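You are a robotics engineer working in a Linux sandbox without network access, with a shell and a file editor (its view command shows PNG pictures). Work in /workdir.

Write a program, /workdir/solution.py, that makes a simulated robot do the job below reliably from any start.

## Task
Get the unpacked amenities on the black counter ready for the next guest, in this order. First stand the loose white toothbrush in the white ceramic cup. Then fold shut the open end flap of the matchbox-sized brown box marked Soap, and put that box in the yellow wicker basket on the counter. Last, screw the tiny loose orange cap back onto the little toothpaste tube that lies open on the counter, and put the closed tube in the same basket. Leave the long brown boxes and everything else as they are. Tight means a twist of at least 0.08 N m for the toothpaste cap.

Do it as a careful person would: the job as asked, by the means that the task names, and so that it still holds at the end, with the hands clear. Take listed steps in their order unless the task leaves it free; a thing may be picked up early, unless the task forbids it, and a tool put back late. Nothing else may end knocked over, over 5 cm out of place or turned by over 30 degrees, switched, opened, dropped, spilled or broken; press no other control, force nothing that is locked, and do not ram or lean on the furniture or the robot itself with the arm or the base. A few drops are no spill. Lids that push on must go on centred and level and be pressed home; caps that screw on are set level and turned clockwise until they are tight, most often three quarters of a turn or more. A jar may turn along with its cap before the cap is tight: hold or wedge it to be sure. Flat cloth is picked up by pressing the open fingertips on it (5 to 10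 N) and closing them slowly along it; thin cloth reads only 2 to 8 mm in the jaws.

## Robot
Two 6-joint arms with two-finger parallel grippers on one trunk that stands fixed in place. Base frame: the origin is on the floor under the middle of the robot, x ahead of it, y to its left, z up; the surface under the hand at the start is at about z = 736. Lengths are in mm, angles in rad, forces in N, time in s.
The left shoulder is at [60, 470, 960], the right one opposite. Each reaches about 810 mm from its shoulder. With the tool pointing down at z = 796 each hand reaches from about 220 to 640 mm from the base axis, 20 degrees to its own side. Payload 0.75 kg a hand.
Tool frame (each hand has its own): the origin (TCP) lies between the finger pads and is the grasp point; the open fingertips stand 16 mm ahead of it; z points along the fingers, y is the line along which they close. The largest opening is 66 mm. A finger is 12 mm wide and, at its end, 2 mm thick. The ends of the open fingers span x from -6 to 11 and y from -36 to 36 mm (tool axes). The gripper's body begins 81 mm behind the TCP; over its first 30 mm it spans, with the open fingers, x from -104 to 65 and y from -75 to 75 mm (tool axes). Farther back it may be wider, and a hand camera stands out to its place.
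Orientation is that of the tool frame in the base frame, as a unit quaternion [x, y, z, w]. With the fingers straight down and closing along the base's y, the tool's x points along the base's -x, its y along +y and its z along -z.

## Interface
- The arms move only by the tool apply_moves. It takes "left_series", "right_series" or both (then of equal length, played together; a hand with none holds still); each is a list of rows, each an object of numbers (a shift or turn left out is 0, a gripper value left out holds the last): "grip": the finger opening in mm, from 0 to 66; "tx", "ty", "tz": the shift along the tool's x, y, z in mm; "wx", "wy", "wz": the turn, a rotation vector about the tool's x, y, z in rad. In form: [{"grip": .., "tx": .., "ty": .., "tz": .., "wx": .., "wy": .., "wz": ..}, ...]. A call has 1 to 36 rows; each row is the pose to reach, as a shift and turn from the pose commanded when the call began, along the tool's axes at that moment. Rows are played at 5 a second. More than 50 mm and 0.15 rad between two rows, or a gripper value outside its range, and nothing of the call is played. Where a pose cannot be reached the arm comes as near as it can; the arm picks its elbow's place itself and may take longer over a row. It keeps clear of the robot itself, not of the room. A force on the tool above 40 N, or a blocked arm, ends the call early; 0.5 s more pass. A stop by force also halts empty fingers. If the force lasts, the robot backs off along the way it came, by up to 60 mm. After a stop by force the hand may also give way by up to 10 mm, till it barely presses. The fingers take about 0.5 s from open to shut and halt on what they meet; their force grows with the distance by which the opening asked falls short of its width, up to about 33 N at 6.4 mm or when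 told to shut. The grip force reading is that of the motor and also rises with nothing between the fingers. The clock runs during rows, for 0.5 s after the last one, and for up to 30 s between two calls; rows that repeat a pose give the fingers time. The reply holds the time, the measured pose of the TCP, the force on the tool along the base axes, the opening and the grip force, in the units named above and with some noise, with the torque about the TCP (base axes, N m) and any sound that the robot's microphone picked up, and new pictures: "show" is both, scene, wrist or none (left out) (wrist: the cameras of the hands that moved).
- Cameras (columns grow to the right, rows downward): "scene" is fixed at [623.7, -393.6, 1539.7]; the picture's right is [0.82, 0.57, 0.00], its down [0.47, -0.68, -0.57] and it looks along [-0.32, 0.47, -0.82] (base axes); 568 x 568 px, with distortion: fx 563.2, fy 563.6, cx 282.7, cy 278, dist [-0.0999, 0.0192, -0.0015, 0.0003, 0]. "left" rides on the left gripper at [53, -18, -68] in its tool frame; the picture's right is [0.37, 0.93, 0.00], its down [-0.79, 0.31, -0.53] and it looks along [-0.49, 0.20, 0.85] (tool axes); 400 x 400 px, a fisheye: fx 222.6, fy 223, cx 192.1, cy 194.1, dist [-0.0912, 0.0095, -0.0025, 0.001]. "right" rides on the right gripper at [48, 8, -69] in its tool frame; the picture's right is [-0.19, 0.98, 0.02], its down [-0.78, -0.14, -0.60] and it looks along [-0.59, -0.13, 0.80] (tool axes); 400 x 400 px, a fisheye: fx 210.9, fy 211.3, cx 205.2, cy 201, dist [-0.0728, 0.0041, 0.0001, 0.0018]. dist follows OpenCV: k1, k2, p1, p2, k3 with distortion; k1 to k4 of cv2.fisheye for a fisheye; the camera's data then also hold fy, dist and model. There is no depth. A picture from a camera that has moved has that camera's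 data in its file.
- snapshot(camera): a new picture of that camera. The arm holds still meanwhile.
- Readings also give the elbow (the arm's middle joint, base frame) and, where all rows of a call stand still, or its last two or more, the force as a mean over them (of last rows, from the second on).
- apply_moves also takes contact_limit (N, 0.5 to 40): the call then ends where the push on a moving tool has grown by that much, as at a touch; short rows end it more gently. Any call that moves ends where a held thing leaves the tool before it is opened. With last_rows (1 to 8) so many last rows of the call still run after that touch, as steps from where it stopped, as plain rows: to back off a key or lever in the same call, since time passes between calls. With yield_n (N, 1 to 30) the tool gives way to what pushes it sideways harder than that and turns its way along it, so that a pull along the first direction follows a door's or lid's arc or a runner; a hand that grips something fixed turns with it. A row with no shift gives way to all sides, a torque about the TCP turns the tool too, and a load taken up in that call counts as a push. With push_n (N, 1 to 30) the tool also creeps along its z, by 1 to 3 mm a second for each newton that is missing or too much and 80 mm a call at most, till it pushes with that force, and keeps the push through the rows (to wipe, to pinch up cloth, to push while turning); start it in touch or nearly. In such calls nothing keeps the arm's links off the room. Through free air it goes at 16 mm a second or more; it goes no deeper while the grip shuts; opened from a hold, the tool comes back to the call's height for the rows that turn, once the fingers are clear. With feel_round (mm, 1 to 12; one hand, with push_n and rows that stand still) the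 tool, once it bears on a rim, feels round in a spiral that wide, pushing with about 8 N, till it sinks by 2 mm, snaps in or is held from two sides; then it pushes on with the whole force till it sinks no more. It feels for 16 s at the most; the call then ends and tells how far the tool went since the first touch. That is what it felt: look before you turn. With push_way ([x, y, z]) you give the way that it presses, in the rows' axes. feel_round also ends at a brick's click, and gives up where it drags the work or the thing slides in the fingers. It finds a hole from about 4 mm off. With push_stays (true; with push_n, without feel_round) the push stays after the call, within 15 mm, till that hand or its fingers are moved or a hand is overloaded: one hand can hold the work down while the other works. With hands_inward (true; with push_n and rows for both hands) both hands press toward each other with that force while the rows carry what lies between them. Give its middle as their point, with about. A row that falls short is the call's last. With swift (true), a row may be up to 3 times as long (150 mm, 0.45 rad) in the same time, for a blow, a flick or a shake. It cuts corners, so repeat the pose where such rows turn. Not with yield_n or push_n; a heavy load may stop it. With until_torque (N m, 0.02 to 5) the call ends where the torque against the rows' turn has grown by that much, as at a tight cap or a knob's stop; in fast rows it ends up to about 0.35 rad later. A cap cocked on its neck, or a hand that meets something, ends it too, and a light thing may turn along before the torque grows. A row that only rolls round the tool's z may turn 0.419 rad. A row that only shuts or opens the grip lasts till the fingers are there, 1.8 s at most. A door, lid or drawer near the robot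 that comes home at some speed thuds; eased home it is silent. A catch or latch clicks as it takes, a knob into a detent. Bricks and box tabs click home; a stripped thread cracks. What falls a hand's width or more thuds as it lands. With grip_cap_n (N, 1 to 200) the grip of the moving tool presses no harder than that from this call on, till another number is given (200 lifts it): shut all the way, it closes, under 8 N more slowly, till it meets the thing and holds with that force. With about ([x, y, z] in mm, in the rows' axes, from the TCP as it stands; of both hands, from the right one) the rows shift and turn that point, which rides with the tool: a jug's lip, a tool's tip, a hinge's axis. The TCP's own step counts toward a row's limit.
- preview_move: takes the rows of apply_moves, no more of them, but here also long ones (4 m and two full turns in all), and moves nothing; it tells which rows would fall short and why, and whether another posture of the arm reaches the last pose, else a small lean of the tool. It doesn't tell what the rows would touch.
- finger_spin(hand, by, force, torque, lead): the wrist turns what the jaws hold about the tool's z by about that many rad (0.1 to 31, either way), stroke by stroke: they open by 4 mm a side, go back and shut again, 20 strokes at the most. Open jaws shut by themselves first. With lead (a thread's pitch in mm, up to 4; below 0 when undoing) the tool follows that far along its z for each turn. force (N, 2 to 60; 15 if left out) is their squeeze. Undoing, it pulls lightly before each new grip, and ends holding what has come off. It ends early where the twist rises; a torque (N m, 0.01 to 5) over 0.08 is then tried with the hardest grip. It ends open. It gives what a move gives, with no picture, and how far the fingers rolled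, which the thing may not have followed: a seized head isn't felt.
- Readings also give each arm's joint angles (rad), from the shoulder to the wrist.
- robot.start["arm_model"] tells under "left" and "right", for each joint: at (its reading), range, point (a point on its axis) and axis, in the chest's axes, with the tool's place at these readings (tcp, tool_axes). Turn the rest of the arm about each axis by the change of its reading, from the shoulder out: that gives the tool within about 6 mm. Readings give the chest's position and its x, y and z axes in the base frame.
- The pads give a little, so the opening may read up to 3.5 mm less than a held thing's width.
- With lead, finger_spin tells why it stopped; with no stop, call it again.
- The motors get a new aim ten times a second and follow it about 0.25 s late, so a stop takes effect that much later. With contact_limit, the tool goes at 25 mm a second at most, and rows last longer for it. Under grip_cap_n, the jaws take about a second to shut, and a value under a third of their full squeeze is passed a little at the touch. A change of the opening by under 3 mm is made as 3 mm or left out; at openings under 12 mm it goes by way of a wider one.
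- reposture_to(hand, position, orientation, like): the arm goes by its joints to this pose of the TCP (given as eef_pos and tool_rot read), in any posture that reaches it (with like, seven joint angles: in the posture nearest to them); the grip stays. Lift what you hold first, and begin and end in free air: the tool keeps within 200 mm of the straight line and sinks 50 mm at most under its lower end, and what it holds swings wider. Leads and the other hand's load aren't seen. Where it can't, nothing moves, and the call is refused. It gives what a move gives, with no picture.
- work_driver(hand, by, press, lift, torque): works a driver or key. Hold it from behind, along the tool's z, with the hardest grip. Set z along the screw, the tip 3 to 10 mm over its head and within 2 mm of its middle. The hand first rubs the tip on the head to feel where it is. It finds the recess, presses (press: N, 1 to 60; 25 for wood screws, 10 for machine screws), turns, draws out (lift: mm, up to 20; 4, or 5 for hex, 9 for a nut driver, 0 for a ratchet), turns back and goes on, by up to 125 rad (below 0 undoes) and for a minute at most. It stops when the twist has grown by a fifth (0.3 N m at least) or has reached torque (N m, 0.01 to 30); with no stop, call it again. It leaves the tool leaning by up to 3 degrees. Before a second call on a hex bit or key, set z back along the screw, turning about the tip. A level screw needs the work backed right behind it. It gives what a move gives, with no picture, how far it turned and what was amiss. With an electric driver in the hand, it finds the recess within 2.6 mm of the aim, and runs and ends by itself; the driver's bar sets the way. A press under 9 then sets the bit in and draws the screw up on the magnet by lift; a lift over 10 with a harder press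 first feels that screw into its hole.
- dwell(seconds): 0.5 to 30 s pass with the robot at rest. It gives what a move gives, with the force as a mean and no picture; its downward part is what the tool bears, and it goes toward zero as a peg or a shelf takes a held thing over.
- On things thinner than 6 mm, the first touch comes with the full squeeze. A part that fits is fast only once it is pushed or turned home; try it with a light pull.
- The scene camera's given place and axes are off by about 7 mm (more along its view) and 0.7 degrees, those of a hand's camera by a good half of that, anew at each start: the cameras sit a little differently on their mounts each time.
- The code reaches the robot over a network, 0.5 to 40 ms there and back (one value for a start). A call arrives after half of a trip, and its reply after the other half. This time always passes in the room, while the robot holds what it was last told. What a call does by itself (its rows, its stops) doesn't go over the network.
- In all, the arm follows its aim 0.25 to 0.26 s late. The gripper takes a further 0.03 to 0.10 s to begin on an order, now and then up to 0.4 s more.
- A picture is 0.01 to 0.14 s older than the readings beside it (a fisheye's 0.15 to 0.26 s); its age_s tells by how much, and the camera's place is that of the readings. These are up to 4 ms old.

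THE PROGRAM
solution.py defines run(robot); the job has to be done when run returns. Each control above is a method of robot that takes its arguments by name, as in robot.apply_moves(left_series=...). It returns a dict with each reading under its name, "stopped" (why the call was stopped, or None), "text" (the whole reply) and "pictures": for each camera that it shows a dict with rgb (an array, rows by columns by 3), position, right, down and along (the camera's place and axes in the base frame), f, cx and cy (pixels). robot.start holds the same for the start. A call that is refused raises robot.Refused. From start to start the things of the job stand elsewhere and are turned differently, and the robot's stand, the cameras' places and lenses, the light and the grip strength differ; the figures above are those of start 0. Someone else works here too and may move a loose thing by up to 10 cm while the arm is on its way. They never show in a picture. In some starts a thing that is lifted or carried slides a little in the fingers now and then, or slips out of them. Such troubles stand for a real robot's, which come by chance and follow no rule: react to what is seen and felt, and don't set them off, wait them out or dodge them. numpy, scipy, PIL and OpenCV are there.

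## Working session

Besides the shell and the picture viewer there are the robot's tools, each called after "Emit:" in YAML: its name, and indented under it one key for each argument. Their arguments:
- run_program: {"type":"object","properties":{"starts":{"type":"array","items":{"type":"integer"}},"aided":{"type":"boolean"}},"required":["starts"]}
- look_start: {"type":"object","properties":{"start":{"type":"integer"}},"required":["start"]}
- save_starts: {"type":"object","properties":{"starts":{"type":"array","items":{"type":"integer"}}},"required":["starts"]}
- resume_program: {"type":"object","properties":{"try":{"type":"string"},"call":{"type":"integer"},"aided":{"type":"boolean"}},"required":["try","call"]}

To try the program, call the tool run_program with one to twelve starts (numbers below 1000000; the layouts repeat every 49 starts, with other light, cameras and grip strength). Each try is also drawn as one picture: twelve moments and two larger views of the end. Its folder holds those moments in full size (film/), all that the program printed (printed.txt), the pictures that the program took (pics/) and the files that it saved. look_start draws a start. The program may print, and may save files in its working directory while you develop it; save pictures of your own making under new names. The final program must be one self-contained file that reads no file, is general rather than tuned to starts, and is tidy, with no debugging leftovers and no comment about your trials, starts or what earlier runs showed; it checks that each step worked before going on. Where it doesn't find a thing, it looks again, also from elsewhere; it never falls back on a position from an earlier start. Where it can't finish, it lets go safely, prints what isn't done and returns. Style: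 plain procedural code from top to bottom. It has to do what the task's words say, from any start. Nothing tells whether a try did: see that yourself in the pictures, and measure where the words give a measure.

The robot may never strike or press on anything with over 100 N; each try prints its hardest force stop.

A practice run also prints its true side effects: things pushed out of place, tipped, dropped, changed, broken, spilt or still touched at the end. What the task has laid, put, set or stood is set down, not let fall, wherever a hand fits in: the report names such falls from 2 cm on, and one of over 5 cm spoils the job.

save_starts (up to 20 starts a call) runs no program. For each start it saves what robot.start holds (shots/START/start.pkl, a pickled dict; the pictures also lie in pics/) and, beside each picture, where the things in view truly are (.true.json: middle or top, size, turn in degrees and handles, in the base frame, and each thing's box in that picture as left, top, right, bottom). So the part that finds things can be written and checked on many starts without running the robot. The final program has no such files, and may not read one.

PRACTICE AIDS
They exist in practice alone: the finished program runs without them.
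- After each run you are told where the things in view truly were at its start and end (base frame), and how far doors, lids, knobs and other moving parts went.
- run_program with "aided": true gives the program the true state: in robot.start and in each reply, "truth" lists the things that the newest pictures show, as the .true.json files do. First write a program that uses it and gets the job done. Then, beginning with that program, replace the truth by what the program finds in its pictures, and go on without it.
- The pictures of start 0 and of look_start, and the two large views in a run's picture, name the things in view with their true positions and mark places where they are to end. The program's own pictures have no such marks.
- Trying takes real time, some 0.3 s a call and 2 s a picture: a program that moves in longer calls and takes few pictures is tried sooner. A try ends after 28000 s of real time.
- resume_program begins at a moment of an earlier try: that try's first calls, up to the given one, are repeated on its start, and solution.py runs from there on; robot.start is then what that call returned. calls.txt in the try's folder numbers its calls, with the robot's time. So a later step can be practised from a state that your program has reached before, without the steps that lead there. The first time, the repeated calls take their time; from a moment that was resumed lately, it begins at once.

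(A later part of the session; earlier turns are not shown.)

```bash
cd /workdir && cat parts/45_outline.py parts/50_vision.py
```

```text
# ------------------------------------------------- fitting shapes to outlines

def rings(profile, corners=20):
    """A body along z, as a stack of ellipses given by rows of z and the two half axes."""
    around = np.linspace(0, 2 * np.pi, corners, endpoint=False)
    return np.array([np.column_stack([a * np.cos(around), b * np.sin(around), z + 0 * around]) for z, a, b in profile])


def behind_fingers(view, points):
    """Which points a finger of either hand hides from the camera."""
    ways = unit(view["pose"][:3, 3] - points)
    sight = points[:, None] + ways[:, None] * np.arange(3, 60, 1.5)[:, None]
    hidden = np.zeros(len(points), bool)
    for pose, width in view["hands"].values():
        x, y, z = np.moveaxis(placed(inverse(pose), sight), -1, 0)
        back, out = TIP + 0.7 - z, np.abs(y) - width / 2
        hidden |= ((back > 0) & (np.abs(x - 2.5) < 6 + 0.25 * back) & (out > 0) & (out < 3.5 + 0.55 * back)).any(1)
    return hidden


def outline(view, body):
    """Points on a body's outline, as mixes of its corners, and their outward normals in the picture."""
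    at = pixels(view, body).reshape(-1, 2).astype(np.float32)
    count = body.shape[1]
    hulls = [k * count + cv2.convexHull(at[k * count:(k + 2) * count], returnPoints=False)[:, 0] for k in range(len(body) - 1)]
    mixes, normals = [], []
    for hull in hulls:
        sides = at[np.roll(hull, -1)] - at[hull]
        run = np.append(0, np.cumsum(np.linalg.norm(sides, axis=1)))
        places = np.interp(np.arange(0, run[-1], max(1.5, run[-1] / 150)), run, np.arange(len(run)))
        side, part = places.astype(int) % len(hull), places[:, None] % 1
        mixes.append(np.eye(len(at))[hull[side]] * (1 - part) + np.eye(len(at))[np.roll(hull, -1)[side]] * part)
        normals.append(unit(sides[side, ::-1] * [1, -1]))
    mixes, normals = np.concatenate(mixes), np.concatenate(normals)
    outer = [all(cv2.pointPolygonTest(at[hull], point, False) < 0 for hull in hulls) for point in mixes @ at + normals]
    shown = outer & ~behind_fingers(view, mixes @ body.reshape(-1, 3)) & (sample(view["clear"], [mixes @ at])[0] > 0)
    return mixes[shown], normals[shown]


def find_edges(view, body, signal, reach):
    """For each outline point the place within reach (mm) where the signal falls off most, and its weight."""
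    mixes, normals = outline(view, body)
    if not len(mixes):
        return mixes, normals, normals, np.zeros(0)
    at = mixes @ pixels(view, body).reshape(-1, 2)
    reach = max(2.0, reach * view["picture"]["f"] / length(body.mean((0, 1)) - view["pose"][:3, 3]))
    offsets = np.arange(-np.ceil(4 * reach) - 2, np.ceil(4 * reach) + 3) / 4
    levels = sample(signal, at[:, None] + normals[:, None] * offsets[:, None])
    falls, offsets = levels[:, :-4] - levels[:, 4:], offsets[2:-2]
    best = (falls * (1 - 0.5 * (offsets / reach) ** 2)).argmax(1)
    strength = falls[np.arange(len(at)), best]
    return mixes, normals, at + normals * offsets[best, None], np.clip(2 * strength - 0.5, 0, 1)


def fit_outlines(sights, guess, spread, reaches=(5, 3, 1.5, 1)):
    """Fits numbers so that bodies match their pictures. A sight is a view, its signal and the body by the numbers.

    Returns the numbers and, for each sight, the share of its outline that was found in place."""
    x = guess = np.array(guess, float)
    for reach in reaches:
        edges = [find_edges(view, body(x), signal, reach) for view, signal, body in sights]

        def gaps(x):
            return [((mixes @ pixels(view, body(x)).reshape(-1, 2) - places) * normals).sum(1)
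                    for (view, _, body), (mixes, normals, places, _) in zip(sights, edges)]

        def misses(x):
            gap = np.concatenate(gaps(x))
            soft = gap / (1 + (gap / (0.5 * reach)) ** 2) ** 0.35
            return np.append(soft * np.concatenate([edge[3] for edge in edges]), (x - guess) / spread)

        x = least_squares(misses, x, x_scale=spread, max_nfev=8).x
    return x, [float(((np.abs(gap) < 1.2) * edge[3]).sum() / (len(gap) + 3)) for gap, edge in zip(gaps(x), edges)]


# ----------------------------------------------------------- finding things

def level_grid(low, high, cell):
    xs, ys = (np.arange(a, b, cell) for a, b in zip(low[:2], high[:2]))
    return np.stack(np.meshgrid(xs, ys, [W["counter"]], indexing="ij"), -1)[:, :, 0]


def colour_cast(camera):
    """The colour in which a camera shows the neutral counter."""
    colours = np.concatenate([sample(blur(view["picture"]["rgb"].astype(np.float32), 2), lens(view["picture"], view["rays"])[None])[0]
                              for view in W["views"] if view["camera"] == camera] or [np.ones((1, 3))])
    return np.median((colours + 1) / (colours.mean(1, keepdims=True) + 1), 0).astype(np.float32)


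def balanced(view):
    """The picture without its colour cast, and the counter's brightness in it."""
    if "balanced" not in view:
        image = view["picture"]["rgb"].astype(np.float32) / colour_cast(view["camera"])
        at = pixels(view, level_grid((250, -400), (680, 400), 5))
        counter = sample(image.mean(2), at)[sample(view["free"], at) > 0]
        view["balanced"] = image, float(np.clip(np.percentile(np.append(counter, 30), 35), 12, 45))
    return view["balanced"]


def top_view(views, grid):
    """Joins views on a level grid, in units of the counter's brightness. The middle one of them is free of glare."""
    layers = []
    for view in views:
        image, level = balanced(view)
        at = pixels(view, grid)
        layers.append(np.where(sample(view["free"], at)[..., None] > 0, sample(image, at) / level, np.inf))
    layers = np.array(layers)
    light = layers.sum(3)
    middle = np.maximum(np.isfinite(light).sum(0) - 1, 0) // 2
    chosen = np.take_along_axis(np.argsort(light, 0), middle[None], 0)
    return np.nan_to_num(np.take_along_axis(layers, chosen[..., None], 0)[0], posinf=1.0).astype(np.float32)


def ramp(values, low, high):
    return np.clip((values - low) / (high - low), 0, 1)


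def likeness(name, colours):
    """How much each cell of a top view has a thing's colour, and how much it speaks against a free rim round it."""
    red, green, blue = np.moveaxis(blur(colours, 0.7) + 0.01, -1, 0)
    white, warm = ramp(blue, 1.8, 4), ramp(red - blue, 0.5, 1.7)
    if name == "brush":
        return white, white
    if name == "tube":
        return white * (0.55 + 0.9 * ramp(green / red, 1.08, 1.25)), white
    if name == "cap":
        return 1.3 * warm * ramp(red / green, 1.25, 1.45), 2 * warm
    if name == "box":
        brown = ramp(red, 1.2, 2) * ramp(red / green, 1.04, 1.14) * ramp(green / blue, 1.5, 1.2)
        return brown, brown
    if name == "cup":
        ridge = 1.5 * ramp(blue / cv2.morphologyEx(blue, cv2.MORPH_OPEN, np.ones((5, 5))), 1.03, 1.3)
        return ridge * ramp(red / green, 1.22, 1.12) * ramp(green / blue, 1.3, 1.15), 0.4 * ridge
    yellow = ramp(red, 1.2, 2) * ramp(green / blue, 1.2, 1.5) * ramp(red / green, 1.0, 1.1)
    return yellow, yellow


def lightness(view):
    return 0.8 * np.sqrt(blur(balanced(view)[0][..., 2], 0.5))


def redness(view):
    image = blur(balanced(view)[0], 0.6)
    return 0.8 * (np.sqrt(image[..., 0]) - 0.6 * np.sqrt(image[..., 2]))


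def yellowness(view):
    image = blur(balanced(view)[0], 0.8) + 8
    return 3 * ramp(image[..., 0] / image[..., 2], 1.1, 1.7)


def fine_lines(view):
    shade = np.log(balanced(view)[0].mean(2) + 10)
    return np.clip(25 * (blur(shade, 0.7) - blur(shade, 2)), 0, 3)


# Each thing has its own axes with z along it. A lying thing's x points down, its z to the head, neck or flap.
BODY = {
    "brush": rings([(-88.5, 1.5, 2), (-83, 3, 5), (10, 3, 5.3), (40, 2.5, 3), (55, 2.5, 3), (63, 2.5, 5.5), (84, 2.5, 5.5),
                    (88.5, 2, 2.5)], 12),
    "tube": rings([(0, 2.9, 2.9), (-5.7, 2.9, 2.9), (-7.8, 6.1, 6.1), (-33.5, 5.1, 7.0), (-63, 0.8, 10.1)]),
    "cap": rings([(0, 5.9, 5.9), (10.6, 5.6, 5.6)]),
    "box": rings([(-26.3, 0.1, 19.3), (26.3, 0.1, 19.3)], 4) - 8 * EX,
    "cup": rings([(0, 35, 35), (101, 36.5, 36.5)], 32),
    "basket": rings([(0, 95, 95), (48, 110, 110)], 48)}
SIGNAL = {"brush": lightness, "tube": lightness, "cap": redness, "box": fine_lines, "cup": lightness, "basket": yellowness}
AXIS_HEIGHT = {"brush": 3.5, "tube": 6.6, "box": 8.0}
FOOTPRINT = {"brush": (88, 4.5, 9), "tube": (31, 7.5, 9), "cap": (6, 6, 9), "box": (28, 18, 14), "cup": (37, 37, 9),
             "basket": (92, 92, 30)}
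LEVELS = {"brush": (5,), "tube": (9,), "cap": (8,), "box": (16,), "cup": (100,), "basket": (8, 44)}
FLOOR = {"cup": 6.0, "basket": 8.0}


def resting(name, x, y, yaw, floor=0.0, tipped=0):
    """The pose of a thing with its middle over a spot of a level floor. What stands may be tipped by some quarter turns."""
    height, quarters = (AXIS_HEIGHT[name], 1) if name in AXIS_HEIGHT else (middle_of(name)[2], tipped)
    return frame((x, y, W["counter"] + floor + height), turn(EZ * yaw) @ turn(EY * quarters * np.pi / 2)) @ frame(-middle_of(name))


def floor_at(name, points):
    """How high over the counter a thing would rest at these places."""
    if name in FLOOR or "basket" not in W["pose"]:
        return 0 * points[..., 0]
    return FLOOR["basket"] * (np.linalg.norm(points[..., :2] - W["pose"]["basket"][:2, 3], axis=-1) < 85)


def body_of(name):
    body = BODY[name] * (W["scale"] if name in ("tube", "cap") else 1)
    return body[..., [1, 0, 2]] if name == "tube" and W["on_edge"] else body


def corners_of(name):
    return block((-8, 8), (-18.5, 0, 18.5), (-26, 0, 26)) if name == "box" else body_of(name).reshape(-1, 3)


def middle_of(name):
    return EZ * (body_of(name)[..., 2].min() + body_of(name)[..., 2].max()) / 2


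def place_of(name):
    return placed(W["pose"][name], middle_of(name))


def search(name, views, low, high):
    """The likeliest few poses of a thing in an area, by its colour and footprint. The cup is known by its rim."""
    long, wide, rim = FOOTPRINT[name]
    cell = 4.0 if name == "basket" else 2.0
    half = int(np.hypot(long, wide) + rim) // int(cell) + 1
    grid = level_grid(np.subtract(low, half * cell), np.add(high, half * cell), cell)
    floor = floor_at(name, grid)
    inner, outer = np.min([likeness(name, top_view(views, grid + EZ * (floor[..., None] + level))) for level in LEVELS[name]], 0)
    across = np.moveaxis(np.mgrid[-half:half + 1, -half:half + 1], 0, -1) * cell
    yaws = np.arange(0, np.pi, 4 / long if long > wide else np.pi)
    scores = []
    for yaw in yaws:
        u, v = np.moveaxis(across @ turn(EZ * yaw)[:2, :2], -1, 0)
        outside = np.maximum(np.abs(u) - long, np.abs(v) - wide) if long > wide else np.hypot(u, v) - long
        inside, around = (outside <= 0) & ((outside > -5) | (name != "cup")), (outside > rim / 3) & (outside < rim)
        score = cv2.filter2D(inner, -1, inside / inside.sum()) - 1.5 * cv2.filter2D(outer, -1, around / around.sum())
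        scores.append(np.pad(score[half:-half, half:-half], half))
    best, poses = np.max(scores, 0), []
    W["debug2"] = []
    while len(poses) < 3 and best.max() > max(0.18, 0.6 * np.max(scores)):
        i, j = np.unravel_index(best.argmax(), best.shape)
        W["debug2"].append(round(float(best.max()), 2))
        yaw = yaws[np.argmax([score[i, j] for score in scores])]
        poses.append(resting(name, *grid[i, j, :2], yaw, floor[i, j]))
        cv2.circle(best, (int(j), int(i)), half, 0, -1)
    return poses


def nearest_views(views, points, count):
    """The views that show most of the points, the sharpest first."""
    shown = [view for view in views if sample(view["free"], pixels(view, points)[None]).mean() > 0.4]
    return sorted(shown, key=lambda view: length(view["pose"][:3, 3] - points.mean(0)) / view["picture"]["f"])[:count]


def fit_resting(name, pose, views, reaches):
    """Fits a resting thing's outline. Returns the share of it that was found, the pose and what else was learnt."""
    middle = frame(placed(pose, middle_of(name)))

    def posed(x):
        return nudged(middle, np.array([x[0], x[1], 0, 0, 0, x[2]])) @ inverse(middle) @ pose

    sights = [(view, SIGNAL[name](view), lambda x: placed(posed(x), body_of(name) * (1 + x[3])))
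              for view in nearest_views(views, placed(pose, corners_of(name)), 4)]
    if not sights:
        return 0.0, pose, {}
    x, support = fit_outlines(sights, np.zeros(4), np.array([5, 5, 5, 0.02 if name == "tube" else 1e-5]), reaches)
    facts = {"scale": float(np.clip(W["scale"] * (1 + x[3]), 0.88, 1.14)), "on_edge": W["on_edge"]}
    return np.mean(sorted(support)[len(support) // 2:]) - 0.04 * (name == "tube" and W["on_edge"]), posed(x), facts


def refine(name, guesses, views, reaches):
    """Notes the best fit that one of these poses leads to, if it is a good one. Tells whether it is."""
    on_edge, fits = W["on_edge"], []
    for state in (not on_edge, on_edge) if name == "tube" else (on_edge,):
        W["on_edge"] = state
        fits += [fit_resting(name, pose, views, reaches) for pose in guesses]
    support, pose, facts = max(fits, key=lambda fit: fit[0])
    W["debug"] = np.round([fit[0] for fit in fits], 2)
    if support > 0.45:
        W["pose"][name] = pose
        W.update(facts)
    return support > 0.45


def shown_at(views, signal, points):
    """The mean of a signal over each row of points, in the views that show them."""
    total, count = 0, 1e-3
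    for view in views:
        at = pixels(view, points)
        free = sample(view["free"], at)
        total, count = total + (sample(signal(view), at) * free).sum(1), count + free.sum(1)
    return total / count


def flap_lines(pose, views, slants=range(90, 166, 4)):
    """How clearly a flap's edges show at the box's front end, at the best of some slants (0 degrees is shut)."""
    rim = [(0.5, -18), (0.7, -18), (0.9, -18), (0.5, 18), (0.7, 18), (0.9, 18)] + [(1, y) for y in range(-18, 19, 4)]
    flaps = [[(15.5 * out * np.cos(angle) - 8, y, 25.5 + 15.5 * out * np.sin(angle)) for out, y in rim]
             for angle in np.radians(slants)]
    return shown_at(views, fine_lines, placed(pose, flaps)).max()


def front_cue(name, pose, views):
    """A number that is greater when the pose has the box or the brush the right way round."""
    views = nearest_views(views, placed(pose, corners_of(name)), 4)
    if not views:
        return 0.0
    if name == "box":
        return pose[:3, 2] @ W["pose"][name][:3, 2] if W["folded"] else flap_lines(pose, views)
    tail = block([-2], (-3, 0, 3), range(-80, -35, 3))
    return shown_at(views, lambda view: np.sqrt(balanced(view)[0].min(2)), placed(pose, tail)[None])[0]


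def reverse(name, pose):
    return pose @ frame(2 * middle_of(name), turn(EX * np.pi))


def ways_round(name, pose, views):
    """Of a pose and its reverse, those that a thing may have. The cap is taken to be turned as it last was."""
    both = [pose, reverse(name, pose)]
    if name in ("box", "brush"):
        return [max(both, key=lambda way: front_cue(name, way, views))]
    if name == "cap":
        return [frame(placed(pose, middle_of(name)), W["pose"].get(name, pose)[:3, :3]) @ frame(-middle_of(name))]
    return both if name == "tube" else [pose]


def mouth_cue(pose, view):
    """Above zero when a view shows a dark hole at the cap's mouth or a plain face at its top, as the pose has them."""
    toward = unit(placed(inverse(pose), view["pose"][:3, 3]) - middle_of("cap"))[2]
    face = rings([(0, 4.3, 4.3), (0, 1.3, 1.3)]) * W["scale"] + 2 * middle_of("cap") * (toward > 0)
    rim, centre = np.median(sample(balanced(view)[0][..., 1], pixels(view, placed(pose, face))), 1) + 5
    return -toward * abs(toward) * np.clip(np.log(rim / centre) - 0.15, -0.15, 0.15)


def judge_cap(views):
    """Notes from close views whether the cap stands on its mouth, lies or stands on its top. Tells whether they show it."""
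    (x, y, _), floor, options = place_of("cap"), floor_at("cap", place_of("cap")), []
    for tipped, yaw in [(0, 0)] + [(1, yaw) for yaw in np.radians(range(0, 180, 15))]:
        pose = resting("cap", x, y, yaw, floor, tipped)
        fits = [fit_resting("cap", pose, [view], (3, 1.5, 1)) for view in views]
        cue = sum(mouth_cue(fit[1], view) for fit, view in zip(fits, views))
        options.append((sum(fit[0] for fit in fits), *((tipped, pose) if cue >= 0 else (2 - tipped, reverse("cap", pose)))))
    _, W["tipped"], pose = max(options, key=lambda option: option[0])
    print('  cap', W["tipped"], np.round([options[0][0] / 3, max(o[0] for o in options[1:]) / 3], 2))
    return refine("cap", [pose], views, (3, 1.5))


def beige(view):
    image, level = balanced(view)
    red, _, blue = np.moveaxis(cv2.erode(blur(image, 0.7), np.ones((3, 3))) + 1, -1, 0)
    return ramp(red / blue, 1.15, 1.35) * ramp(blue / level, 1, 4)


def handles_toward_x(pose, views):
    """The basket's pose, turned so that its two handles lie on its x axis."""
    turns = [pose @ frame(axes=turn(EZ * yaw)) for yaw in np.radians(range(0, 180, 4))]
    handles = block((-97, 97), range(-30, 31, 5), [63])
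    return turns[shown_at(views, beige, np.array([placed(way, handles) for way in turns])).argmax()]


def find(name, views, near=None):
    """Looks for a thing, all over the counter or near a place, and notes its pose. Tells whether it is there."""
    low, high = (230, -430), (730 if name in FLOOR else 610, 430)
    if near is not None:
        low, high = near[:2] - 115, np.minimum(near[:2] + 115, (730 if name in FLOOR else 690, 450))
    for pose in search(name, views, low, high):
        guesses = [way for shift in {"box": (-7, 0, 7), "brush": (-14, 0, 14)}.get(name, (0,))
                   for way in ways_round(name, pose @ frame(EZ * shift), views)]
        if refine(name, guesses, views, (8, 4, 2) if name in FLOOR else (5, 2.5, 1.5)):
            pose = W["pose"][name]
            W["pose"][name] = handles_toward_x(pose, views) if name == "basket" else ways_round(name, pose, views)[0]
            return True
    return False
```

```bash
cd /workdir && cat parts/60_plan.py parts/70_handle.py
```

```text
# ---------------------------------------------------------------- planning

MAP_CELL = 3.0
MAP = np.stack(np.meshgrid(np.arange(0, 900, MAP_CELL), np.arange(-720, 720, MAP_CELL), indexing="ij"), -1)
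OPEN = {"brush": 30, "tube": 32, "cap": 26, "box": 66}
TOO_COSTLY = 25.0


def disc(radius):
    return cv2.getStructuringElement(cv2.MORPH_ELLIPSE, (2 * round(radius / MAP_CELL) + 1,) * 2)


def map_cells(points):
    cells = np.clip(np.rint((points[..., :2] - MAP[0, 0]) / MAP_CELL).astype(int), 0, np.array(MAP.shape[:2]) - 1)
    return cells[..., 0], cells[..., 1]


def map_counter(views):
    """Notes where all views agree on the marble's pattern. Wide patches where they don't may be tall things."""
    patterns = [pattern(view) for view in views]
    total, squares = sum(spots for spots, _ in patterns), sum(spots ** 2 for spots, _ in patterns)
    count = sum(1.0 * (seen > 0) for _, seen in patterns)
    agreement = blur((total ** 2 - squares) / (count ** 2 - count + 1), 6)
    W["bare"] = (sample(agreement, (MAP - GRID[0, 0])[..., ::-1] / CELL) > 0.15).astype(np.uint8)
    unknown = (W["bare"] == 0) & (MAP[..., 0] > 340)
    for name in set(FLOOR) & set(W["pose"]):
        unknown &= np.linalg.norm(MAP - W["pose"][name][:2, 3], axis=2) > FOOTPRINT[name][0] + 40
    W["clutter"] = 190.0 * cv2.dilate(cv2.erode(unknown.astype(np.uint8), disc(21)), disc(42))


def relief(without=None):
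    """The heights of what stands on the counter: as they are, and with a margin round them."""
    heights = np.where(MAP[..., 0] < 185, 105.0, 0.0)
    for name, pose in W["pose"].items():
        own = np.zeros(heights.shape)
        x, y = np.moveaxis((MAP - pose[:2, 3]) @ pose[:2, :2], -1, 0)
        if name == "cup":
            own = np.interp(np.hypot(x, y), (30, 31, 38, 39), (FLOOR[name], 102, 102, 0))
        elif name == "basket":
            own = np.interp(np.hypot(x, y), (80, 96, 110, 111), (FLOOR[name], 52, 52, 0))
            own[(np.abs(np.abs(x) - 97) < 12) & (np.abs(y) < 45)] = 72
        elif name != without and name not in W["held"].values():
            corners = placed(pose, corners_of(name))
            cv2.fillConvexPoly(own, cv2.convexHull(np.column_stack(map_cells(corners)[::-1]).astype(np.int32)),
                               corners[:, 2].max() - W["counter"])
        heights = np.maximum(heights, own)
    return heights, np.maximum(cv2.dilate(heights, disc(15)), W["clutter"])


def hand_points(width):
    """Points on the surface of a hand whose jaws are this wide."""
    points = [block((-2.5 - 0.3 * back, 7.5 + 0.25 * back), np.outer((-1, 1), (width / 2, width / 2 + 3 + 0.4 * back)).ravel(),
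                    [TIP - back]) for back in range(0, 78, 7)]
    points += [block((-25, 20), np.linspace(-76, 76, 9), (-65, -105)), block((43, 64), (-25, 0, 25), (-72, -97))]
    points += [block([x], (-22, 0, 22), [z]) for x, z in ((-62, -105), (-82, -99), (-103, -93), (-120, -124), (-80, -143))]
    return np.concatenate(points + [block((-42, 35), (-40, 0, 40), range(-260, -110, 28))])


def crowding(poses, points, heights):
    """How badly points that ride with the tool get into things, or near them, at each pose."""
    at = np.einsum("nij,pj->npi", poses[:, :3, :3], points) + poses[:, None, :3, 3]
    cells, above = map_cells(at), at[..., 2] - W["counter"]
    margin = np.clip(-0.2 * points[:, 2], 0, 20)
    return (1.5 * np.maximum(heights[0][cells] + 0.2 * margin - above, 0).max(1)
            + 0.05 * np.maximum(heights[1][cells] + margin - above, 0).max(1))


def stretch(hand, poses):
    """Grows as the arm straightens, where it gets unsteady."""
    reach = np.linalg.norm(poses[:, :3, 3] - 200 * poses[:, :3, 2] - W["arm"][hand]["points"][1], axis=1)
    return (np.maximum(reach - 490, 0) / 40) ** 2 + np.maximum(reach - 585, 0) + (np.maximum(260 - reach, 0) / 40) ** 2


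def cramp(hand, pose):
    """Grows as joints near their limits or the wrist straightens, at a pose and above it."""
    worst = 0.0
    for lift in (0, 80):
        q = angles_for(hand, shifted(pose, EZ * lift))
        if q is None:
            return np.inf
        low, high = W["arm"][hand]["range"].T
        room = np.minimum(q - low, high - q).min()
        worst = max(worst, np.inf if room < 0.04 else 8 * max(0.2 - room, 0) + 40 * max(0.55 - q[4], 0) ** 2)
    return worst


def easiest(hand, poses, costs, points, heights, limit=TOO_COSTLY):
    """The lowest whole cost among tool poses, and that pose's number."""
    poses = np.array(poses)
    turns = np.linalg.norm(poses[:, :3, :3] - tool(hand)[:3, :3], axis=(1, 2))
    costs = costs + stretch(hand, poses) + 0.2 * turns + 2.5 * (1 + poses[:, 2, 2]) ** 2
    near = np.flatnonzero(costs < limit)
    costs[near] += crowding(poses[near], points, heights)
    best = np.inf, None
    for k in np.argsort(costs):
        if costs[k] >= min(limit, best[0]):
            break
        cost = costs[k] + cramp(hand, poses[k])
        if cost < min(limit, best[0]):
            best = cost, k
    return best


def grasp(point, floor, yaw, pitch, across):
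    """The tool pose that has a point between the pads and the fingertips just over a floor."""
    axes = pointing_down(yaw, pitch)
    ahead = (point[2] - floor - 5 * abs(np.sin(pitch))) / np.cos(pitch)
    return frame(point - axes @ [across, 0, TIP - ahead], axes)


def holds(name, pitches=(-39, -32, -25, 0, 20, 35, 45)):
    """Ways to hold a thing as it rests: its pose in the tool's axes, and a cost. The first place along it is the best."""
    places, gap, across, yaws, cost = {
        "brush": ((25, 48, -15, -50), 0, 2.5, (0, 180), 3),
        "tube": ((-23,), 0.5, 2.5, (0, 180), 0.5),
        "box": ((0,), 3, 2.5, range(90, 361, 90 if W["shut"] else 180), 0.5),
        "cap": ((middle_of("cap")[2],), 1.8, 1.3, range(0, 360, 90 if W["tipped"] == 1 else 24), 0.5)}[name]
    pose = resting(name, 0, 0, 0, tipped=W["tipped"])
    return [(inverse(grasp(placed(pose, EZ * along), W["counter"] + gap, yaw, pitch, across)) @ pose,
             cost * pitch ** 2 + 8 * (along != places[0]))
            for along, yaw, pitch in itertools.product(places, np.radians(yaws), np.radians(pitches))]


def laid(name, spots, floor, tilts=(0,), tipped=0):
    """Poses and costs of a thing that is about to be let go just over spots of a floor."""
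    poses, costs, heights = [], [], relief(name)
    for tilt, yaw in itertools.product(np.radians(tilts), np.radians(range(0, 360, 15))):
        settled = np.array([resting(name, x, y, yaw, floor) for x, y, _ in spots])
        pose = resting(name, 0, 0, yaw, tipped=tipped) @ frame(axes=turn((EZ if name == "box" else EY) * tilt))
        pose = shifted(pose, -placed(pose, middle_of(name)))
        height = W["counter"] + floor - placed(pose, corners_of(name))[:, 2].min()
        poses += [shifted(pose, (x, y, height)) for x, y, _ in spots]
        costs.append(np.array(spots)[:, 2] + 8 * tilt ** 2 + crowding(settled, corners_of(name), heights))
    return np.array(poses), np.concatenate(costs)


def in_basket(name):
    x, y = W["pose"]["basket"][:2, 3]
    spots = [(x + a, y + b, abs(np.hypot(a, b) - 30) / 12) for a, b in itertools.product(range(-40, 41, 10), repeat=2)
             if np.hypot(a, b) < 43 and (a + b) % 20 == 0]
    return laid(name, spots, FLOOR["basket"] + 4, (-15, 0, 15))


def on_counter(name, tilts=(0,), righted=0):
    room = cv2.erode(W["bare"] * (relief(name)[1] == 0), disc(48))
    spots = [(x, y, np.hypot(x - 340, y) / 100 + 5 * (room[map_cells(np.array([x, y]))] == 0))
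             for x, y in itertools.product(range(310, 420, 25), range(-125, 150, 25))]
    return laid(name, sorted(spots, key=lambda spot: spot[2])[:25], 1.5, tilts, W["tipped"] - righted)


def in_cup(name):
    poses = []
    for way, spin in itertools.product(np.radians(range(0, 360, 45)), np.radians(range(0, 360, 10))):
        axes = turn(np.cross(EZ, heading(way)) * 0.17) @ turn(EZ * spin)
        tail = W["pose"]["cup"][:3, 3] - 16 * heading(way) + EZ * (FLOOR["cup"] + 4)
        poses.append(frame(tail - axes[:, 2] * BODY[name][0, 0, 2], axes))
    return np.array(poses), np.zeros(len(poses))


def loaded_hand(name, hold):
    return np.concatenate([hand_points(OPEN[name]), placed(hold, corners_of(name)[::2])])


def plan_release(hand, name, hold, places, limit=TOO_COSTLY):
    """The cost and the tool pose of the best among places for a held thing."""
    poses = places[0] @ inverse(hold)
    points = hand_points(OPEN[name]) if name == "brush" else loaded_hand(name, hold)
    cost, k = easiest(hand, poses, places[1], points, relief(name), limit)
    return cost, None if k is None else poses[k]


def plan_grasp(name, places=None, hands=HANDS, ways=None):
    """The cost, the hand and the hold with which a thing is best taken and, if places are given, put in one of them."""
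    heights, points = relief(name), hand_points(OPEN[name])
    options = [(easiest(hand, [W["pose"][name] @ inverse(hold)], cost, points, heights)[0], hand, hold)
               for hand in hands for hold, cost in ways or holds(name)]
    best = TOO_COSTLY, None, None
    for cost, hand, hold in sorted(options, key=lambda option: option[0]):
        if places and cost < best[0]:
            cost += plan_release(hand, name, hold, places, best[0] - cost)[0]
        if cost < best[0]:
            best = cost, hand, hold
    return best


# ------------------------------------------------------------ looking round

# Stops of the right hand, which the left one mirrors: x, y, height, yaw, pitch and lean.
TOUR = ((380, 140, 130, -80, 0, 0), (440, 210, 220, -25, 0, 10), (330, 150, 190, 0, 0, -15), (480, 150, 260, 10, 35, 0),
        (430, 150, 140, 35, 0, 0), (340, 260, 130, 70, 0, 20), (380, 150, 120, 130, 0, 0), (400, 180, 180, 175, -20, 0))
PARK = (300, 250, 260, 33, 34, 0)
SURVEYS = (((420, 250, 240, 60, 20, 0), (340, 130, 230, 0, 20, 0), PARK),
           ((480, 340, 260, 40, 15, 0), (490, 140, 250, 20, 30, 0), (320, 140, 230, 120, 0, 0), PARK))


def stop_pose(hand, x, y, height, yaw, pitch, lean):
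    side = SIDE[hand]
    return frame((x, side * y, W["counter"] + height), pointing_down(*np.radians([-side * yaw, pitch, -side * lean])))


def high_route(hand, goal):
    """A swing to a pose, with the shoulder raised midway by as much as it takes to clear what stands there."""
    route, name = np.array(swing_route(hand, goal)), W["held"][hand]
    points, heights = loaded_hand(name, W["hold"][hand]) if name else hand_points(66), relief()
    options = []
    for rise in np.arange(0, 0.5, 0.07):
        way = np.linspace(angles(hand), route[-1], len(route) + int(40 * rise) + 1)
        way[:, 1] -= rise * np.sin(np.linspace(0, np.pi, len(way)))
        poses = np.array([shifted(true_pose(hand, q), -20 * EZ) for q in way])
        options.append((crowding(poses, points, heights).max() + 3 * rise, list(way[1:])))
        if options[-1][0] <= 3 * rise:
            break
    return min(options, key=lambda option: option[0])[1]


def travel(goals, **options):
    """Swings hands to poses: empty ones open, full ones checked for their load."""
    routes = {hand: high_route(hand, goal) for hand, goal in goals.items()}
    check(follow(routes, {hand: 66 for hand in goals if not W["held"][hand]}, **options))
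    for hand in HANDS:
        if W["held"][hand]:
            confirm_hold(hand)


def park(hands=HANDS):
    travel({hand: stop_pose(hand, *PARK) for hand in hands})


def make_way(hand):
    """Parks the other hand if it is idle."""
    other = OTHER[hand]
    if not W["held"][other] and apart(tool(other), stop_pose(other, *PARK)) > 30:
        park([other])


def tour(stops):
    """Takes both hands through stops and returns their pictures, with the scene's at the end."""
    views = []
    for stop in stops:
        travel({hand: stop_pose(hand, *stop) for hand in HANDS}, show="both" if stop is PARK else "wrist")
        views += last_views()
    return views


def find_again(name, views):
    """Looks for a thing round the place where it was last seen. Cup and basket are known by a part of their outline too."""
    pose = W["pose"].get(name)
    return pose is not None and (find(name, views, place_of(name)) or name in FLOOR and refine(name, [pose], views, (5, 2.5, 1.5)))


def lies_in_basket(name, views):
    return find_again("basket", views) and find_again(name, views) and floor_at(name, place_of(name)) > 0


def stands_in_cup(views):
    """Whether two views agree on a light stem that leans on the cup's rim and rises above it."""
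    if not find_again("cup", views):
        return False
    stems = [np.outer(np.linspace(1.05, 1.45, 9), 29 * (heading(way) + heading(way + askew)) + EZ * rise)
             + EZ * FLOOR["cup"] - 29 * heading(way + askew)
             for way in np.radians(range(0, 360, 3)) for askew in np.linspace(-0.75, 0.75, 7) for rise in (89, 94, 99)]
    scores = []
    for view in views:
        at = pixels(view, placed(W["pose"]["cup"], stems))
        scores.append(np.sort(sample(fine_lines(view), at) * sample(view["clear"], at), 1)[:, 2])
    print('  in cup', np.sort(scores, 0)[-2].max())
    return np.sort(scores, 0)[-2].max() > 1.8


def look_until(seen, words):
    """Looks from where the cameras are, then from other places, until a test on the pictures holds."""
    if not (seen(glance()) or any(seen(tour(stops)) for stops in SURVEYS)):
        raise Trouble("cannot see " + words)


def locate(name):
    look_until(lambda views: find_again(name, views) or find(name, views), "the " + name)


def take_stock(views):
    """Looks for all things that are not held. Returns the names of those that were found."""
    return [name for name in BODY if not holder(name) and find_again(name, views)]


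def need(*names):
    """Makes sure of where these things are."""
    found = take_stock(glance())
    for name in names:
        if name not in found and not holder(name):
            locate(name)


# ------------------------------------------------------- taking and putting

SQUEEZE = {"brush": 200, "tube": 200, "cap": 200, "box": 6}
HELD_WIDTH = {"brush": (2, 14), "tube": (5, 20), "cap": (5, 14), "box": (30, 58)}


def holder(name):
    return next((hand for hand in HANDS if W["held"][hand] == name), None)


def holds_it(hand):
    name = W["held"][hand]
    return name is not None and HELD_WIDTH[name][0] < opening(hand) < HELD_WIDTH[name][1]


def confirm_hold(hand):
    if not holds_it(hand):
        raise Trouble("the %s is not in the %s hand" % (W["held"][hand], hand))


def moved(name, before):
    """How far a thing's ends are from where they were at an earlier pose."""
    ends = middle_of(name) + np.outer((-30, 30), EZ)
    return np.linalg.norm(placed(before, ends) - placed(W["pose"][name], ends), axis=1).max()


def hover(name, plan, leeway):
    """Brings a hand over a thing as a plan says, anew if that thing has moved meanwhile. Returns the hand and the plan's aim."""
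    for _ in range(4):
        hand, above, aim = plan()
        planned = W["pose"][name]
        make_way(hand)
        travel({hand: above})
        locate(name)
        if moved(name, planned) < leeway:
            if apart(tool(hand), above) > 30:
                travel({hand: above})
            return hand, aim
        take_stock(last_views())
    raise Trouble("the %s does not stay in its place" % name)


def hover_over(name, grasp_plan):
    """Brings the open hand over a thing. Returns the hand and the hold."""
    def plan():
        _, hand, hold = grasp_plan()
        if hand is None:
            raise Trouble("no hand can get at the " + name)
        return hand, shifted(W["pose"][name] @ inverse(hold), EZ * 70), hold

    return hover(name, plan, 10)


def come_down(hand, name, hold, heights):
    """Lowers the hand to a thing in steps, and aims anew from pictures while the fingers do not hide it."""
    for height in heights:
        before = W["pose"][name]
        slide(hand, shifted(before @ inverse(hold), EZ * height), step=4 + height / 5,
              grip=OPEN[name] if height < 30 else None, show="wrist" if height > 15 else "none")
        views = nearest_views(last_views(), placed(before, corners_of(name)), 1)
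        if views and not refine(name, [before], views, (3, 1.5, 1)):
            say('unseen', name, height, W['debug'])
            if not find_again(name, glance()) or moved(name, before) > 10:
                raise Trouble("the %s is no longer under the hand" % name)


def lift(hand, name, hold):
    W["held"][hand], W["hold"][hand] = name, frame((inverse(tool(hand)) @ W["pose"][name])[:3, 3] * (1, 0, 1), hold[:3, :3])
    confirm_hold(hand)
    W["lifted"].add(name)
    slide(hand, shifted(tool(hand), EZ * 60))
    confirm_hold(hand)


def take(name, plan):
    hand, hold = hover_over(name, plan)
    come_down(hand, name, hold, (40, 20, 9, 3, 0))
    set_grip(hand, 0, SQUEEZE[name])
    lift(hand, name, hold)


def put(name, places, vessel=None):
    """Sets a held thing down in the best of its places, after a last look at the cup or basket that takes it."""
    def plan():
        _, pose = plan_release(hand, name, W["hold"][hand], places(name))
        if pose is None:
            raise Trouble("the %s hand cannot set the %s down" % (hand, name))
        way = (pose @ W["hold"][hand])[:3, 2] * 120 if vessel == "cup" else EZ * 75
        return hand, shifted(pose, way), (pose, way)

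    hand = holder(name)
    if vessel:
        _, (goal, up) = hover(vessel, plan, 4)
    else:
        _, above, (goal, up) = plan()
        travel({hand: above})
    slide(hand, shifted(goal, unit(up) * 12), step=10)
    slide(hand, goal, step=4)
    confirm_hold(hand)
    W["held"][hand], W["pose"][name] = None, goal @ W["hold"][hand]
    set_grip(hand, OPEN[name])
    back = goal @ frame(-70 * EZ) if vessel == "cup" else goal
    slide(hand, back, shifted(back, EZ * 70))


def carry(name, places, vessel=None):
    if not holder(name):
        take(name, lambda: plan_grasp(name, places(name)))
    put(name, places, vessel)


def lay_ready(name, hand, hold):
    """Lays a thing on the counter where a hand can take it with a given hold."""
    poses, costs = on_counter(name)
    heights, points = relief(name), hand_points(OPEN[name])
    costs = np.array([easiest(hand, [pose @ inverse(hold)], cost, points, heights, 12)[0] for pose, cost in zip(poses, costs)])
    carry(name, lambda _: (poses, costs))


def stow(name, places, vessel):
    """Puts a thing in the cup or basket, by way of the counter and another hold where that is much easier."""
    hand, targets = holder(name), places(name)
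    direct = (plan_release(hand, name, W["hold"][hand], targets) if hand else plan_grasp(name, targets))[0]
    if direct > 8:
        cost, hand, hold = min(((cost + plan_release(hand, name, hold, targets)[0], hand, hold)
                                for hand in HANDS for hold, cost in holds(name)), key=lambda option: option[0])
        if cost + 4 < min(direct, TOO_COSTLY):
            lay_ready(name, hand, hold)
    carry(name, places, vessel)
    park()


# Stages of folding: the wiping fingertip's place beyond and above the hinge, the other one's height over the box,
# the width of the jaws, and how far the hand presses down.
WIPE = ((-1, 20, 11, 38, 0), (-1, 12, 3, 38, 0), (-1, 9, 0, 38, 2.5), (3, 8, 0, 42, 2.5), (7.5, 5, 0, 46, 2.5),
        (8, 1, 0, 46, 0.5), (7, -5, 1.5, 46, 0), (3.5, -10, 1.5, 46, 0))


def fold_flap():
    """Wipes the flap down with one finger, while the other keeps the box from sliding and tipping."""
    hand, hold = hover_over("box", lambda: plan_grasp("box"))
    come_down(hand, "box", hold, (50, 38))
    W["heard"] = ""
    for out, above, guard, width, press in WIPE:
        wiper = frame((-8 - above, 0, 25.5 + out), turn(EY * np.arcsin((guard - above) / width)))
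        pose = shifted(W["pose"]["box"] @ wiper @ frame((-5, 0, -width / 2)) @ inverse(hold), -EZ * press)
        slide(hand, pose, step=3, grip=width, rest=3, free=guard > 2)
    away = shifted(pose, W["pose"]["box"][:3, 2] * 5)
    slide(hand, shifted(away, EZ * 3), shifted(away, EZ * 50), step=6, show="wrist")
    views, W["folded"] = last_views(), True
    if find_again("box", views):
        print('  flap', flap_lines(W["pose"]["box"], views) - flap_lines(W["pose"]["box"], views, range(2, 90, 4)))
        if flap_lines(W["pose"]["box"], views) > flap_lines(W["pose"]["box"], views, range(2, 90, 4)) + 0.3:
            W["folded"] = False
            raise Trouble("the flap still stands open")


def latch_flap():
    """Squeezes the box end to end until the flap clicks home, and lifts it."""
    def plan():
        whole = plan_grasp("box", in_basket("box"))
        return whole if whole[0] < 10 else plan_grasp("box")

    hand, hold = hover_over("box", plan)
    come_down(hand, "box", hold, (40, 22, 9, 3, 0))
    for force in (5, 9, 14, 20):
        set_grip(hand, 0, force)
        if "click" in W["heard"]:
            set_grip(hand, 0, SQUEEZE["box"])
            W["shut"] = True
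            return lift(hand, "box", hold)
    raise Trouble("the flap did not click shut")
```

```bash
cd /workdir && cat parts/80_screw.py; cat exp/fault.py exp/e34.py
```

```text
# --------------------------------------------------------- closing the tube

ROLL_LIMIT = 2.85
HOME = -4.0
TIGHT = 0.08
WRIST_FRICTION = 0.12
FACE_TO_FACE = np.diag([-1.0, 1.0, -1.0])
CAP_HOLD = frame((2, 0, TIP + 2), FACE_TO_FACE)


def rolled(pose, angle):
    return pose @ frame(axes=turn(EZ * angle))


def neck():
    """The pose of the held tube's neck, in the right hand's reckoning."""
    return shifted(tool("left") @ W["hold"]["left"], -W["between"])


def cap_on_neck():
    """Where the right hand holds the cap's mouth, in the neck's axes."""
    return (inverse(neck()) @ tool("right") @ W["hold"]["right"])[:3, 3]


def facing(tube, gap, roll=None):
    """The right hand's pose with the cap's mouth a gap before the neck: at a roll angle, or with its camera on top."""
    pose = tube @ frame(EZ * gap, FACE_TO_FACE)
    q = angles_for("right", pose @ frame(-EZ * TIP))
    if roll is not None and q is not None:
        pose = rolled(pose, roll - q[5])
    return pose @ frame(-W["hold"]["right"][:3, 3])


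def meeting_place():
    """A pose for the tube, neck raised toward the right hand, at which both hands have room."""
    poses = np.array([frame((x, y, W["counter"] + height), turn(EZ * yaw) @ turn(EY * tilt)) for x, y, height, yaw, tilt in
                      itertools.product((350, 320, 290), (25, 0), (120, 150, 180), np.radians((-90, -80)), np.radians((55, 62)))])
    heights, points = relief(), hand_points(OPEN["cap"])
    rights = poses @ frame(EZ * 20, FACE_TO_FACE)
    costs = (np.max([crowding(rolled(rights, roll), points, heights) for roll in np.arange(0, 6.2, 0.4)], 0)
             + stretch("right", rights) + [cramp("right", pose) for pose in rights] + (poses[:, 2, 3] - W["counter"]) / 100)
    _, goal = plan_release("left", "tube", W["hold"]["left"], (poses, costs))
    if goal is None:
        raise Trouble("the hands have no room to meet")
    return goal @ W["hold"]["left"]


def measure_pair(views, spread, reaches):
    """Fits the tube's place in the fingers, the cap's in the fingers or on the neck, and the offset between the hands.

    Returns how much of the cap's outline the last pictures show in that place."""
    cap_hand = holder("cap") or "left"

    def held(x):
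        tube = W["hold"]["left"] @ nudged(frame(-23 * EZ), np.append(x[:5], 0)) @ frame(23 * EZ)
        in_fingers = nudged(W["hold"]["right"], np.array([*x[5:8], 0, x[8], 0]))
        return {"tube": tube, "cap": in_fingers if cap_hand == "right" else tube @ frame(EZ * (W["depth"] + x[7]))}

    def sight(view, name, hand):
        def body(x):
            size = 1 + (x[12] * (EX + EY) if name == "tube" else x[13])
            offset = (W["between"] + x[9:12]) * ((hand == "right") - (view["camera"] == "right"))
            return placed(shifted(view["hands"][hand][0] @ held(x)[name], offset), body_of(name) * size)

        return dict(view, clear=view["framed"]), SIGNAL[name](view), body

    sights = [sight(view, name, hand) for name, hand in (("tube", "left"), ("cap", cap_hand)) for view in views]
    spreads = np.append(spread * np.array([1, 0.5, 2, 2, 4, 2, 0.3, 2, 2] + [1 if cap_hand == "right" else 0.01] * 3), (0.04, 0.04))
    x, support = fit_outlines(sights, 0 * spreads, spreads, reaches)
    print('  fit', x[:12].round(1), x[12:], np.round(support[len(views) - 2:len(views)] + support[-2:], 2))
    x[8] = 0
    W["hold"] = {**W["hold"], cap_hand: held(x)["cap"], "left": held(x)["tube"]}
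    W["between"] = W["between"] + x[9:12]
    W["depth"] = cap_on_neck()[2] if cap_hand == "right" else W["depth"] + x[7]
    return np.mean(support[-2:])


def look_round(name):
    """Close pictures of a thing from three sides."""
    middle, views = place_of(name), []
    hand = "left" if middle[1] > 0 else "right"
    poses = np.array([frame(middle + 15 * EZ, pointing_down(yaw, pitch, lean)) @ frame(-30 * EZ) for yaw, pitch, lean in
                      itertools.product(np.radians(range(0, 360, 20)), (-0.6, -0.3, 0, 0.3, 0.6), (-0.6, -0.3, 0, 0.3, 0.6))])
    toward_camera = unit(poses[:, :3] @ (50, 0, -68, 1) - middle)
    make_way(hand)
    for side in np.radians((180, 60, -60)):
        _, k = easiest(hand, poses, 15 * (1 - toward_camera @ unit(heading(side) + EZ)), hand_points(66), relief(name))
        if k is not None:
            travel({hand: poses[k]}, show="wrist")
            views += last_views()
    return views


def plan_cap_grasp():
    return plan_grasp("cap", None, ["right"], holds("cap", [0]))


def ready_cap():
    """Brings the cap, a quarter turn at a time, to stand on its mouth where the right hand can take it from above."""
    for _ in range(8):
        need("cap")
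        if judge_cap(look_round("cap")):
            if not W["tipped"] and plan_cap_grasp()[0] < 10:
                return
            places = W["tipped"] and on_counter("cap", (-20, 0, 20), 1)
            if places and plan_grasp("cap", places)[0] < 10:
                carry("cap", lambda _: places)
            else:
                hold, _ = min(holds("cap", [35 if W["tipped"] else 0]), key=lambda way: way[0][2, 2])
                lay_ready("cap", "right", hold)
        park()
    raise Trouble("the cap does not come to stand on its mouth")


def take_tube():
    """The left hand takes the tube with its neck toward the hand's camera."""
    def plan():
        return plan_grasp("tube", None, ["left"], ways)

    ways = [(hold, cost) for hold, cost in holds("tube") if hold[0, 2] > 0 and hold[2, 2] > 0.3]
    if plan()[0] > 5:
        lay_ready("tube", "left", ways[-1][0])
    take("tube", plan)


def roll_to(angle):
    start = W["aim"]["right"]
    by = angle - angles("right")[5]
    check(play({"right": [rolled(start, part) for part in np.linspace(0, by, int(abs(by) / 0.25) + 2)[1:]]}))


def advance(shift, angle=0.0):
    """Shifts the right hand's aim in the neck's axes while it turns round the cap's axis."""
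    start, pivot = W["aim"]["right"], frame(W["hold"]["right"][:3, 3])
    parts = np.linspace(0, 1, int(angle / 0.14) + 2)[1:]
    path = [shifted(rolled(start @ pivot, angle * part) @ inverse(pivot), neck()[:3, :3] @ shift * part) for part in parts]
    return play({"right": path + path[-1:]})


def bring_together():
    W["between"], place = np.zeros(3), meeting_place()
    travel({"right": facing(place, 60)})
    slide("left", place @ inverse(W["hold"]["left"]))


def line_up(rolls):
    """Measures cap and neck at some turns of the wrist, from so far that neither hides the other."""
    views = []
    for roll in rolls:
        slide("right", facing(neck(), 28, roll), step=5, free=W["depth"] > 3)
        views += glance("wrist")
        for hand in HANDS:
            confirm_hold(hand)
        measure_pair(views, *((3, (8, 5, 3, 2, 1)) if len(views) == 2 else (1, (3, 2, 1))))


def push_on(aside):
    """Moves the cap onto the neck in small steps, steered by the readings, until it lags behind them."""
    expected = np.inf
    for _ in range(20):
        off = cap_on_neck() - aside
        if off[2] < -3 or off[2] > expected + 2:
            break
        step = 0.6 if 0 < off[2] < 3 else 1.0
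        expected = (off[2] if off[2] > 1.8 else min(expected, off[2])) - step
        check(advance(-0.7 * np.clip(off, -2, 2) * (1, 1, 0) - EZ * step))


def seated():
    """Whether the left camera shows the cap over the neck, and both show that the tube has not swivelled away."""
    views = glance("wrist")
    measure_pair(views[:1], 0.3, (2, 1))
    measured, axis = dict(W), neck()[:3, 2]
    measure_pair(views, 1, (6, 3, 2, 1))
    if length(neck()[:3, 2] - axis) > 0.13:
        return False
    W.update(measured)
    return W["depth"] < -1 and length(cap_on_neck()[:2]) < 3


def seat_cap():
    """Slips the cap over the neck. Where it rests on the rim instead, it is tried a little to each side."""
    roll = angles("right")[5]
    for count in range(20):
        aside = np.sqrt(count) * heading(2.4 * count) * (0.4, 0.17, 0) - 0.3 * EX
        line_up(roll + np.array((0, -0.7, 0.4, 0) if count % 5 == 0 else (0,)))
        for gap in (12, 5):
            slide("right", facing(neck() @ frame(aside), gap, roll), step=3)
        push_on(aside)
        if (seated(), rep('pushed %s' % aside[:2].round(1)))[0]:
            return
    raise Trouble("the cap does not go on the neck")


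def stroke():
    """Turns the cap as far as the wrist goes. Counts the signs that it is tight: a high twist, or pads that roll on it."""
    signs, seat = 0, (inverse(tool("right")) @ neck())[0, 3]
    while angles("right")[5] < ROLL_LIMIT and signs < 3:
        angle = min(0.4, ROLL_LIMIT + 0.05 - angles("right")[5])
        if advance(-EZ * 0.3 * angle * (W["depth"] > HOME), angle) or not holds_it("right"):
            break
        twist = -read_pose(W["reply"], "right")[:3, 2] @ W["reply"]["right_wrist_torque"]
        print(' T%d' % (100 * twist), end='')
        signs += int(twist > TIGHT + WRIST_FRICTION)
        if abs((inverse(tool("right")) @ neck())[0, 3] - seat) > 2.5:
            print(' roll', end='')
            return signs + 1
    return signs


def regrip():
    W["hold"]["right"] = CAP_HOLD
    roll_to(-ROLL_LIMIT)
    for gap in (10, 4, 0):
        slide("right", facing(neck(), W["depth"] + gap, -ROLL_LIMIT), step=4)
    set_grip("right", 0)
    W["held"]["right"] = "cap"


def let_go_of_cap():
    """Takes the right hand off the cap, and looks whether that sits on the neck and how deep."""
    W["held"]["right"] = None
    set_grip("right", OPEN["cap"])
    slide("right", facing(neck(), W["depth"] + 18, angles("right")[5]), step=4, rest=0, free=False)
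    roll_to(angles_for("right", facing(neck(), 18))[5])
    confirm_hold("left")
    W["capped"] = measure_pair(glance("wrist"), 1, (4, 2, 1)) > 0.45
    if not W["capped"]:
        W["pose"]["cap"] = resting("cap", *neck()[:2, 3], 0)
        raise Trouble("the cap has come off the neck")


def screw_tight():
    """Turns the cap stroke by stroke, until it is down on the tube's shoulder and has shown there thrice to be tight."""
    total = 0
    for _ in range(10):
        if not holder("cap"):
            regrip()
        before, signs = W["depth"], stroke()
        let_go_of_cap()
        rep('off %.1f' % W['depth'])
        total = total + (signs or W["depth"] > before - 0.5) if W["depth"] < HOME * W["scale"] else 0
        if total >= 3:
            return
    raise Trouble("the cap does not get tight")


# fault injection: drop the named things once each, after some calls of carrying
_follow = follow
FAULT = {}
def follow(routes, grips=None, **options):
    if not FAULT:
        rng = np.random.default_rng(int(abs(W['robot'].start['right_eef_pos'][0]) * 10) + SEED)
        FAULT.update({n: int(rng.integers(*r)) for n, r in DROPS.items()}, rng=rng)
    for hand in routes:
        name = W['held'][hand]
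        if name in FAULT:
            FAULT[name] -= 1
            if FAULT[name] == 0:
                n = max(1, int(len(routes[hand]) * FAULT['rng'].uniform(0.2, 1)))
                _follow({h: r[:n] for h, r in routes.items()}, grips, rest=0)
                say('Trouble injected', name, tool(hand)[:3, 3].round())
                set_grip(hand, min(66, opening(hand) + 14)); set_grip(hand, 0, 5)
                return 'injected'
    return _follow(routes, grips, **options)
SEED, DROPS = 0, {'brush': (2, 4), 'box': (1, 4)}
LAST = 3
```

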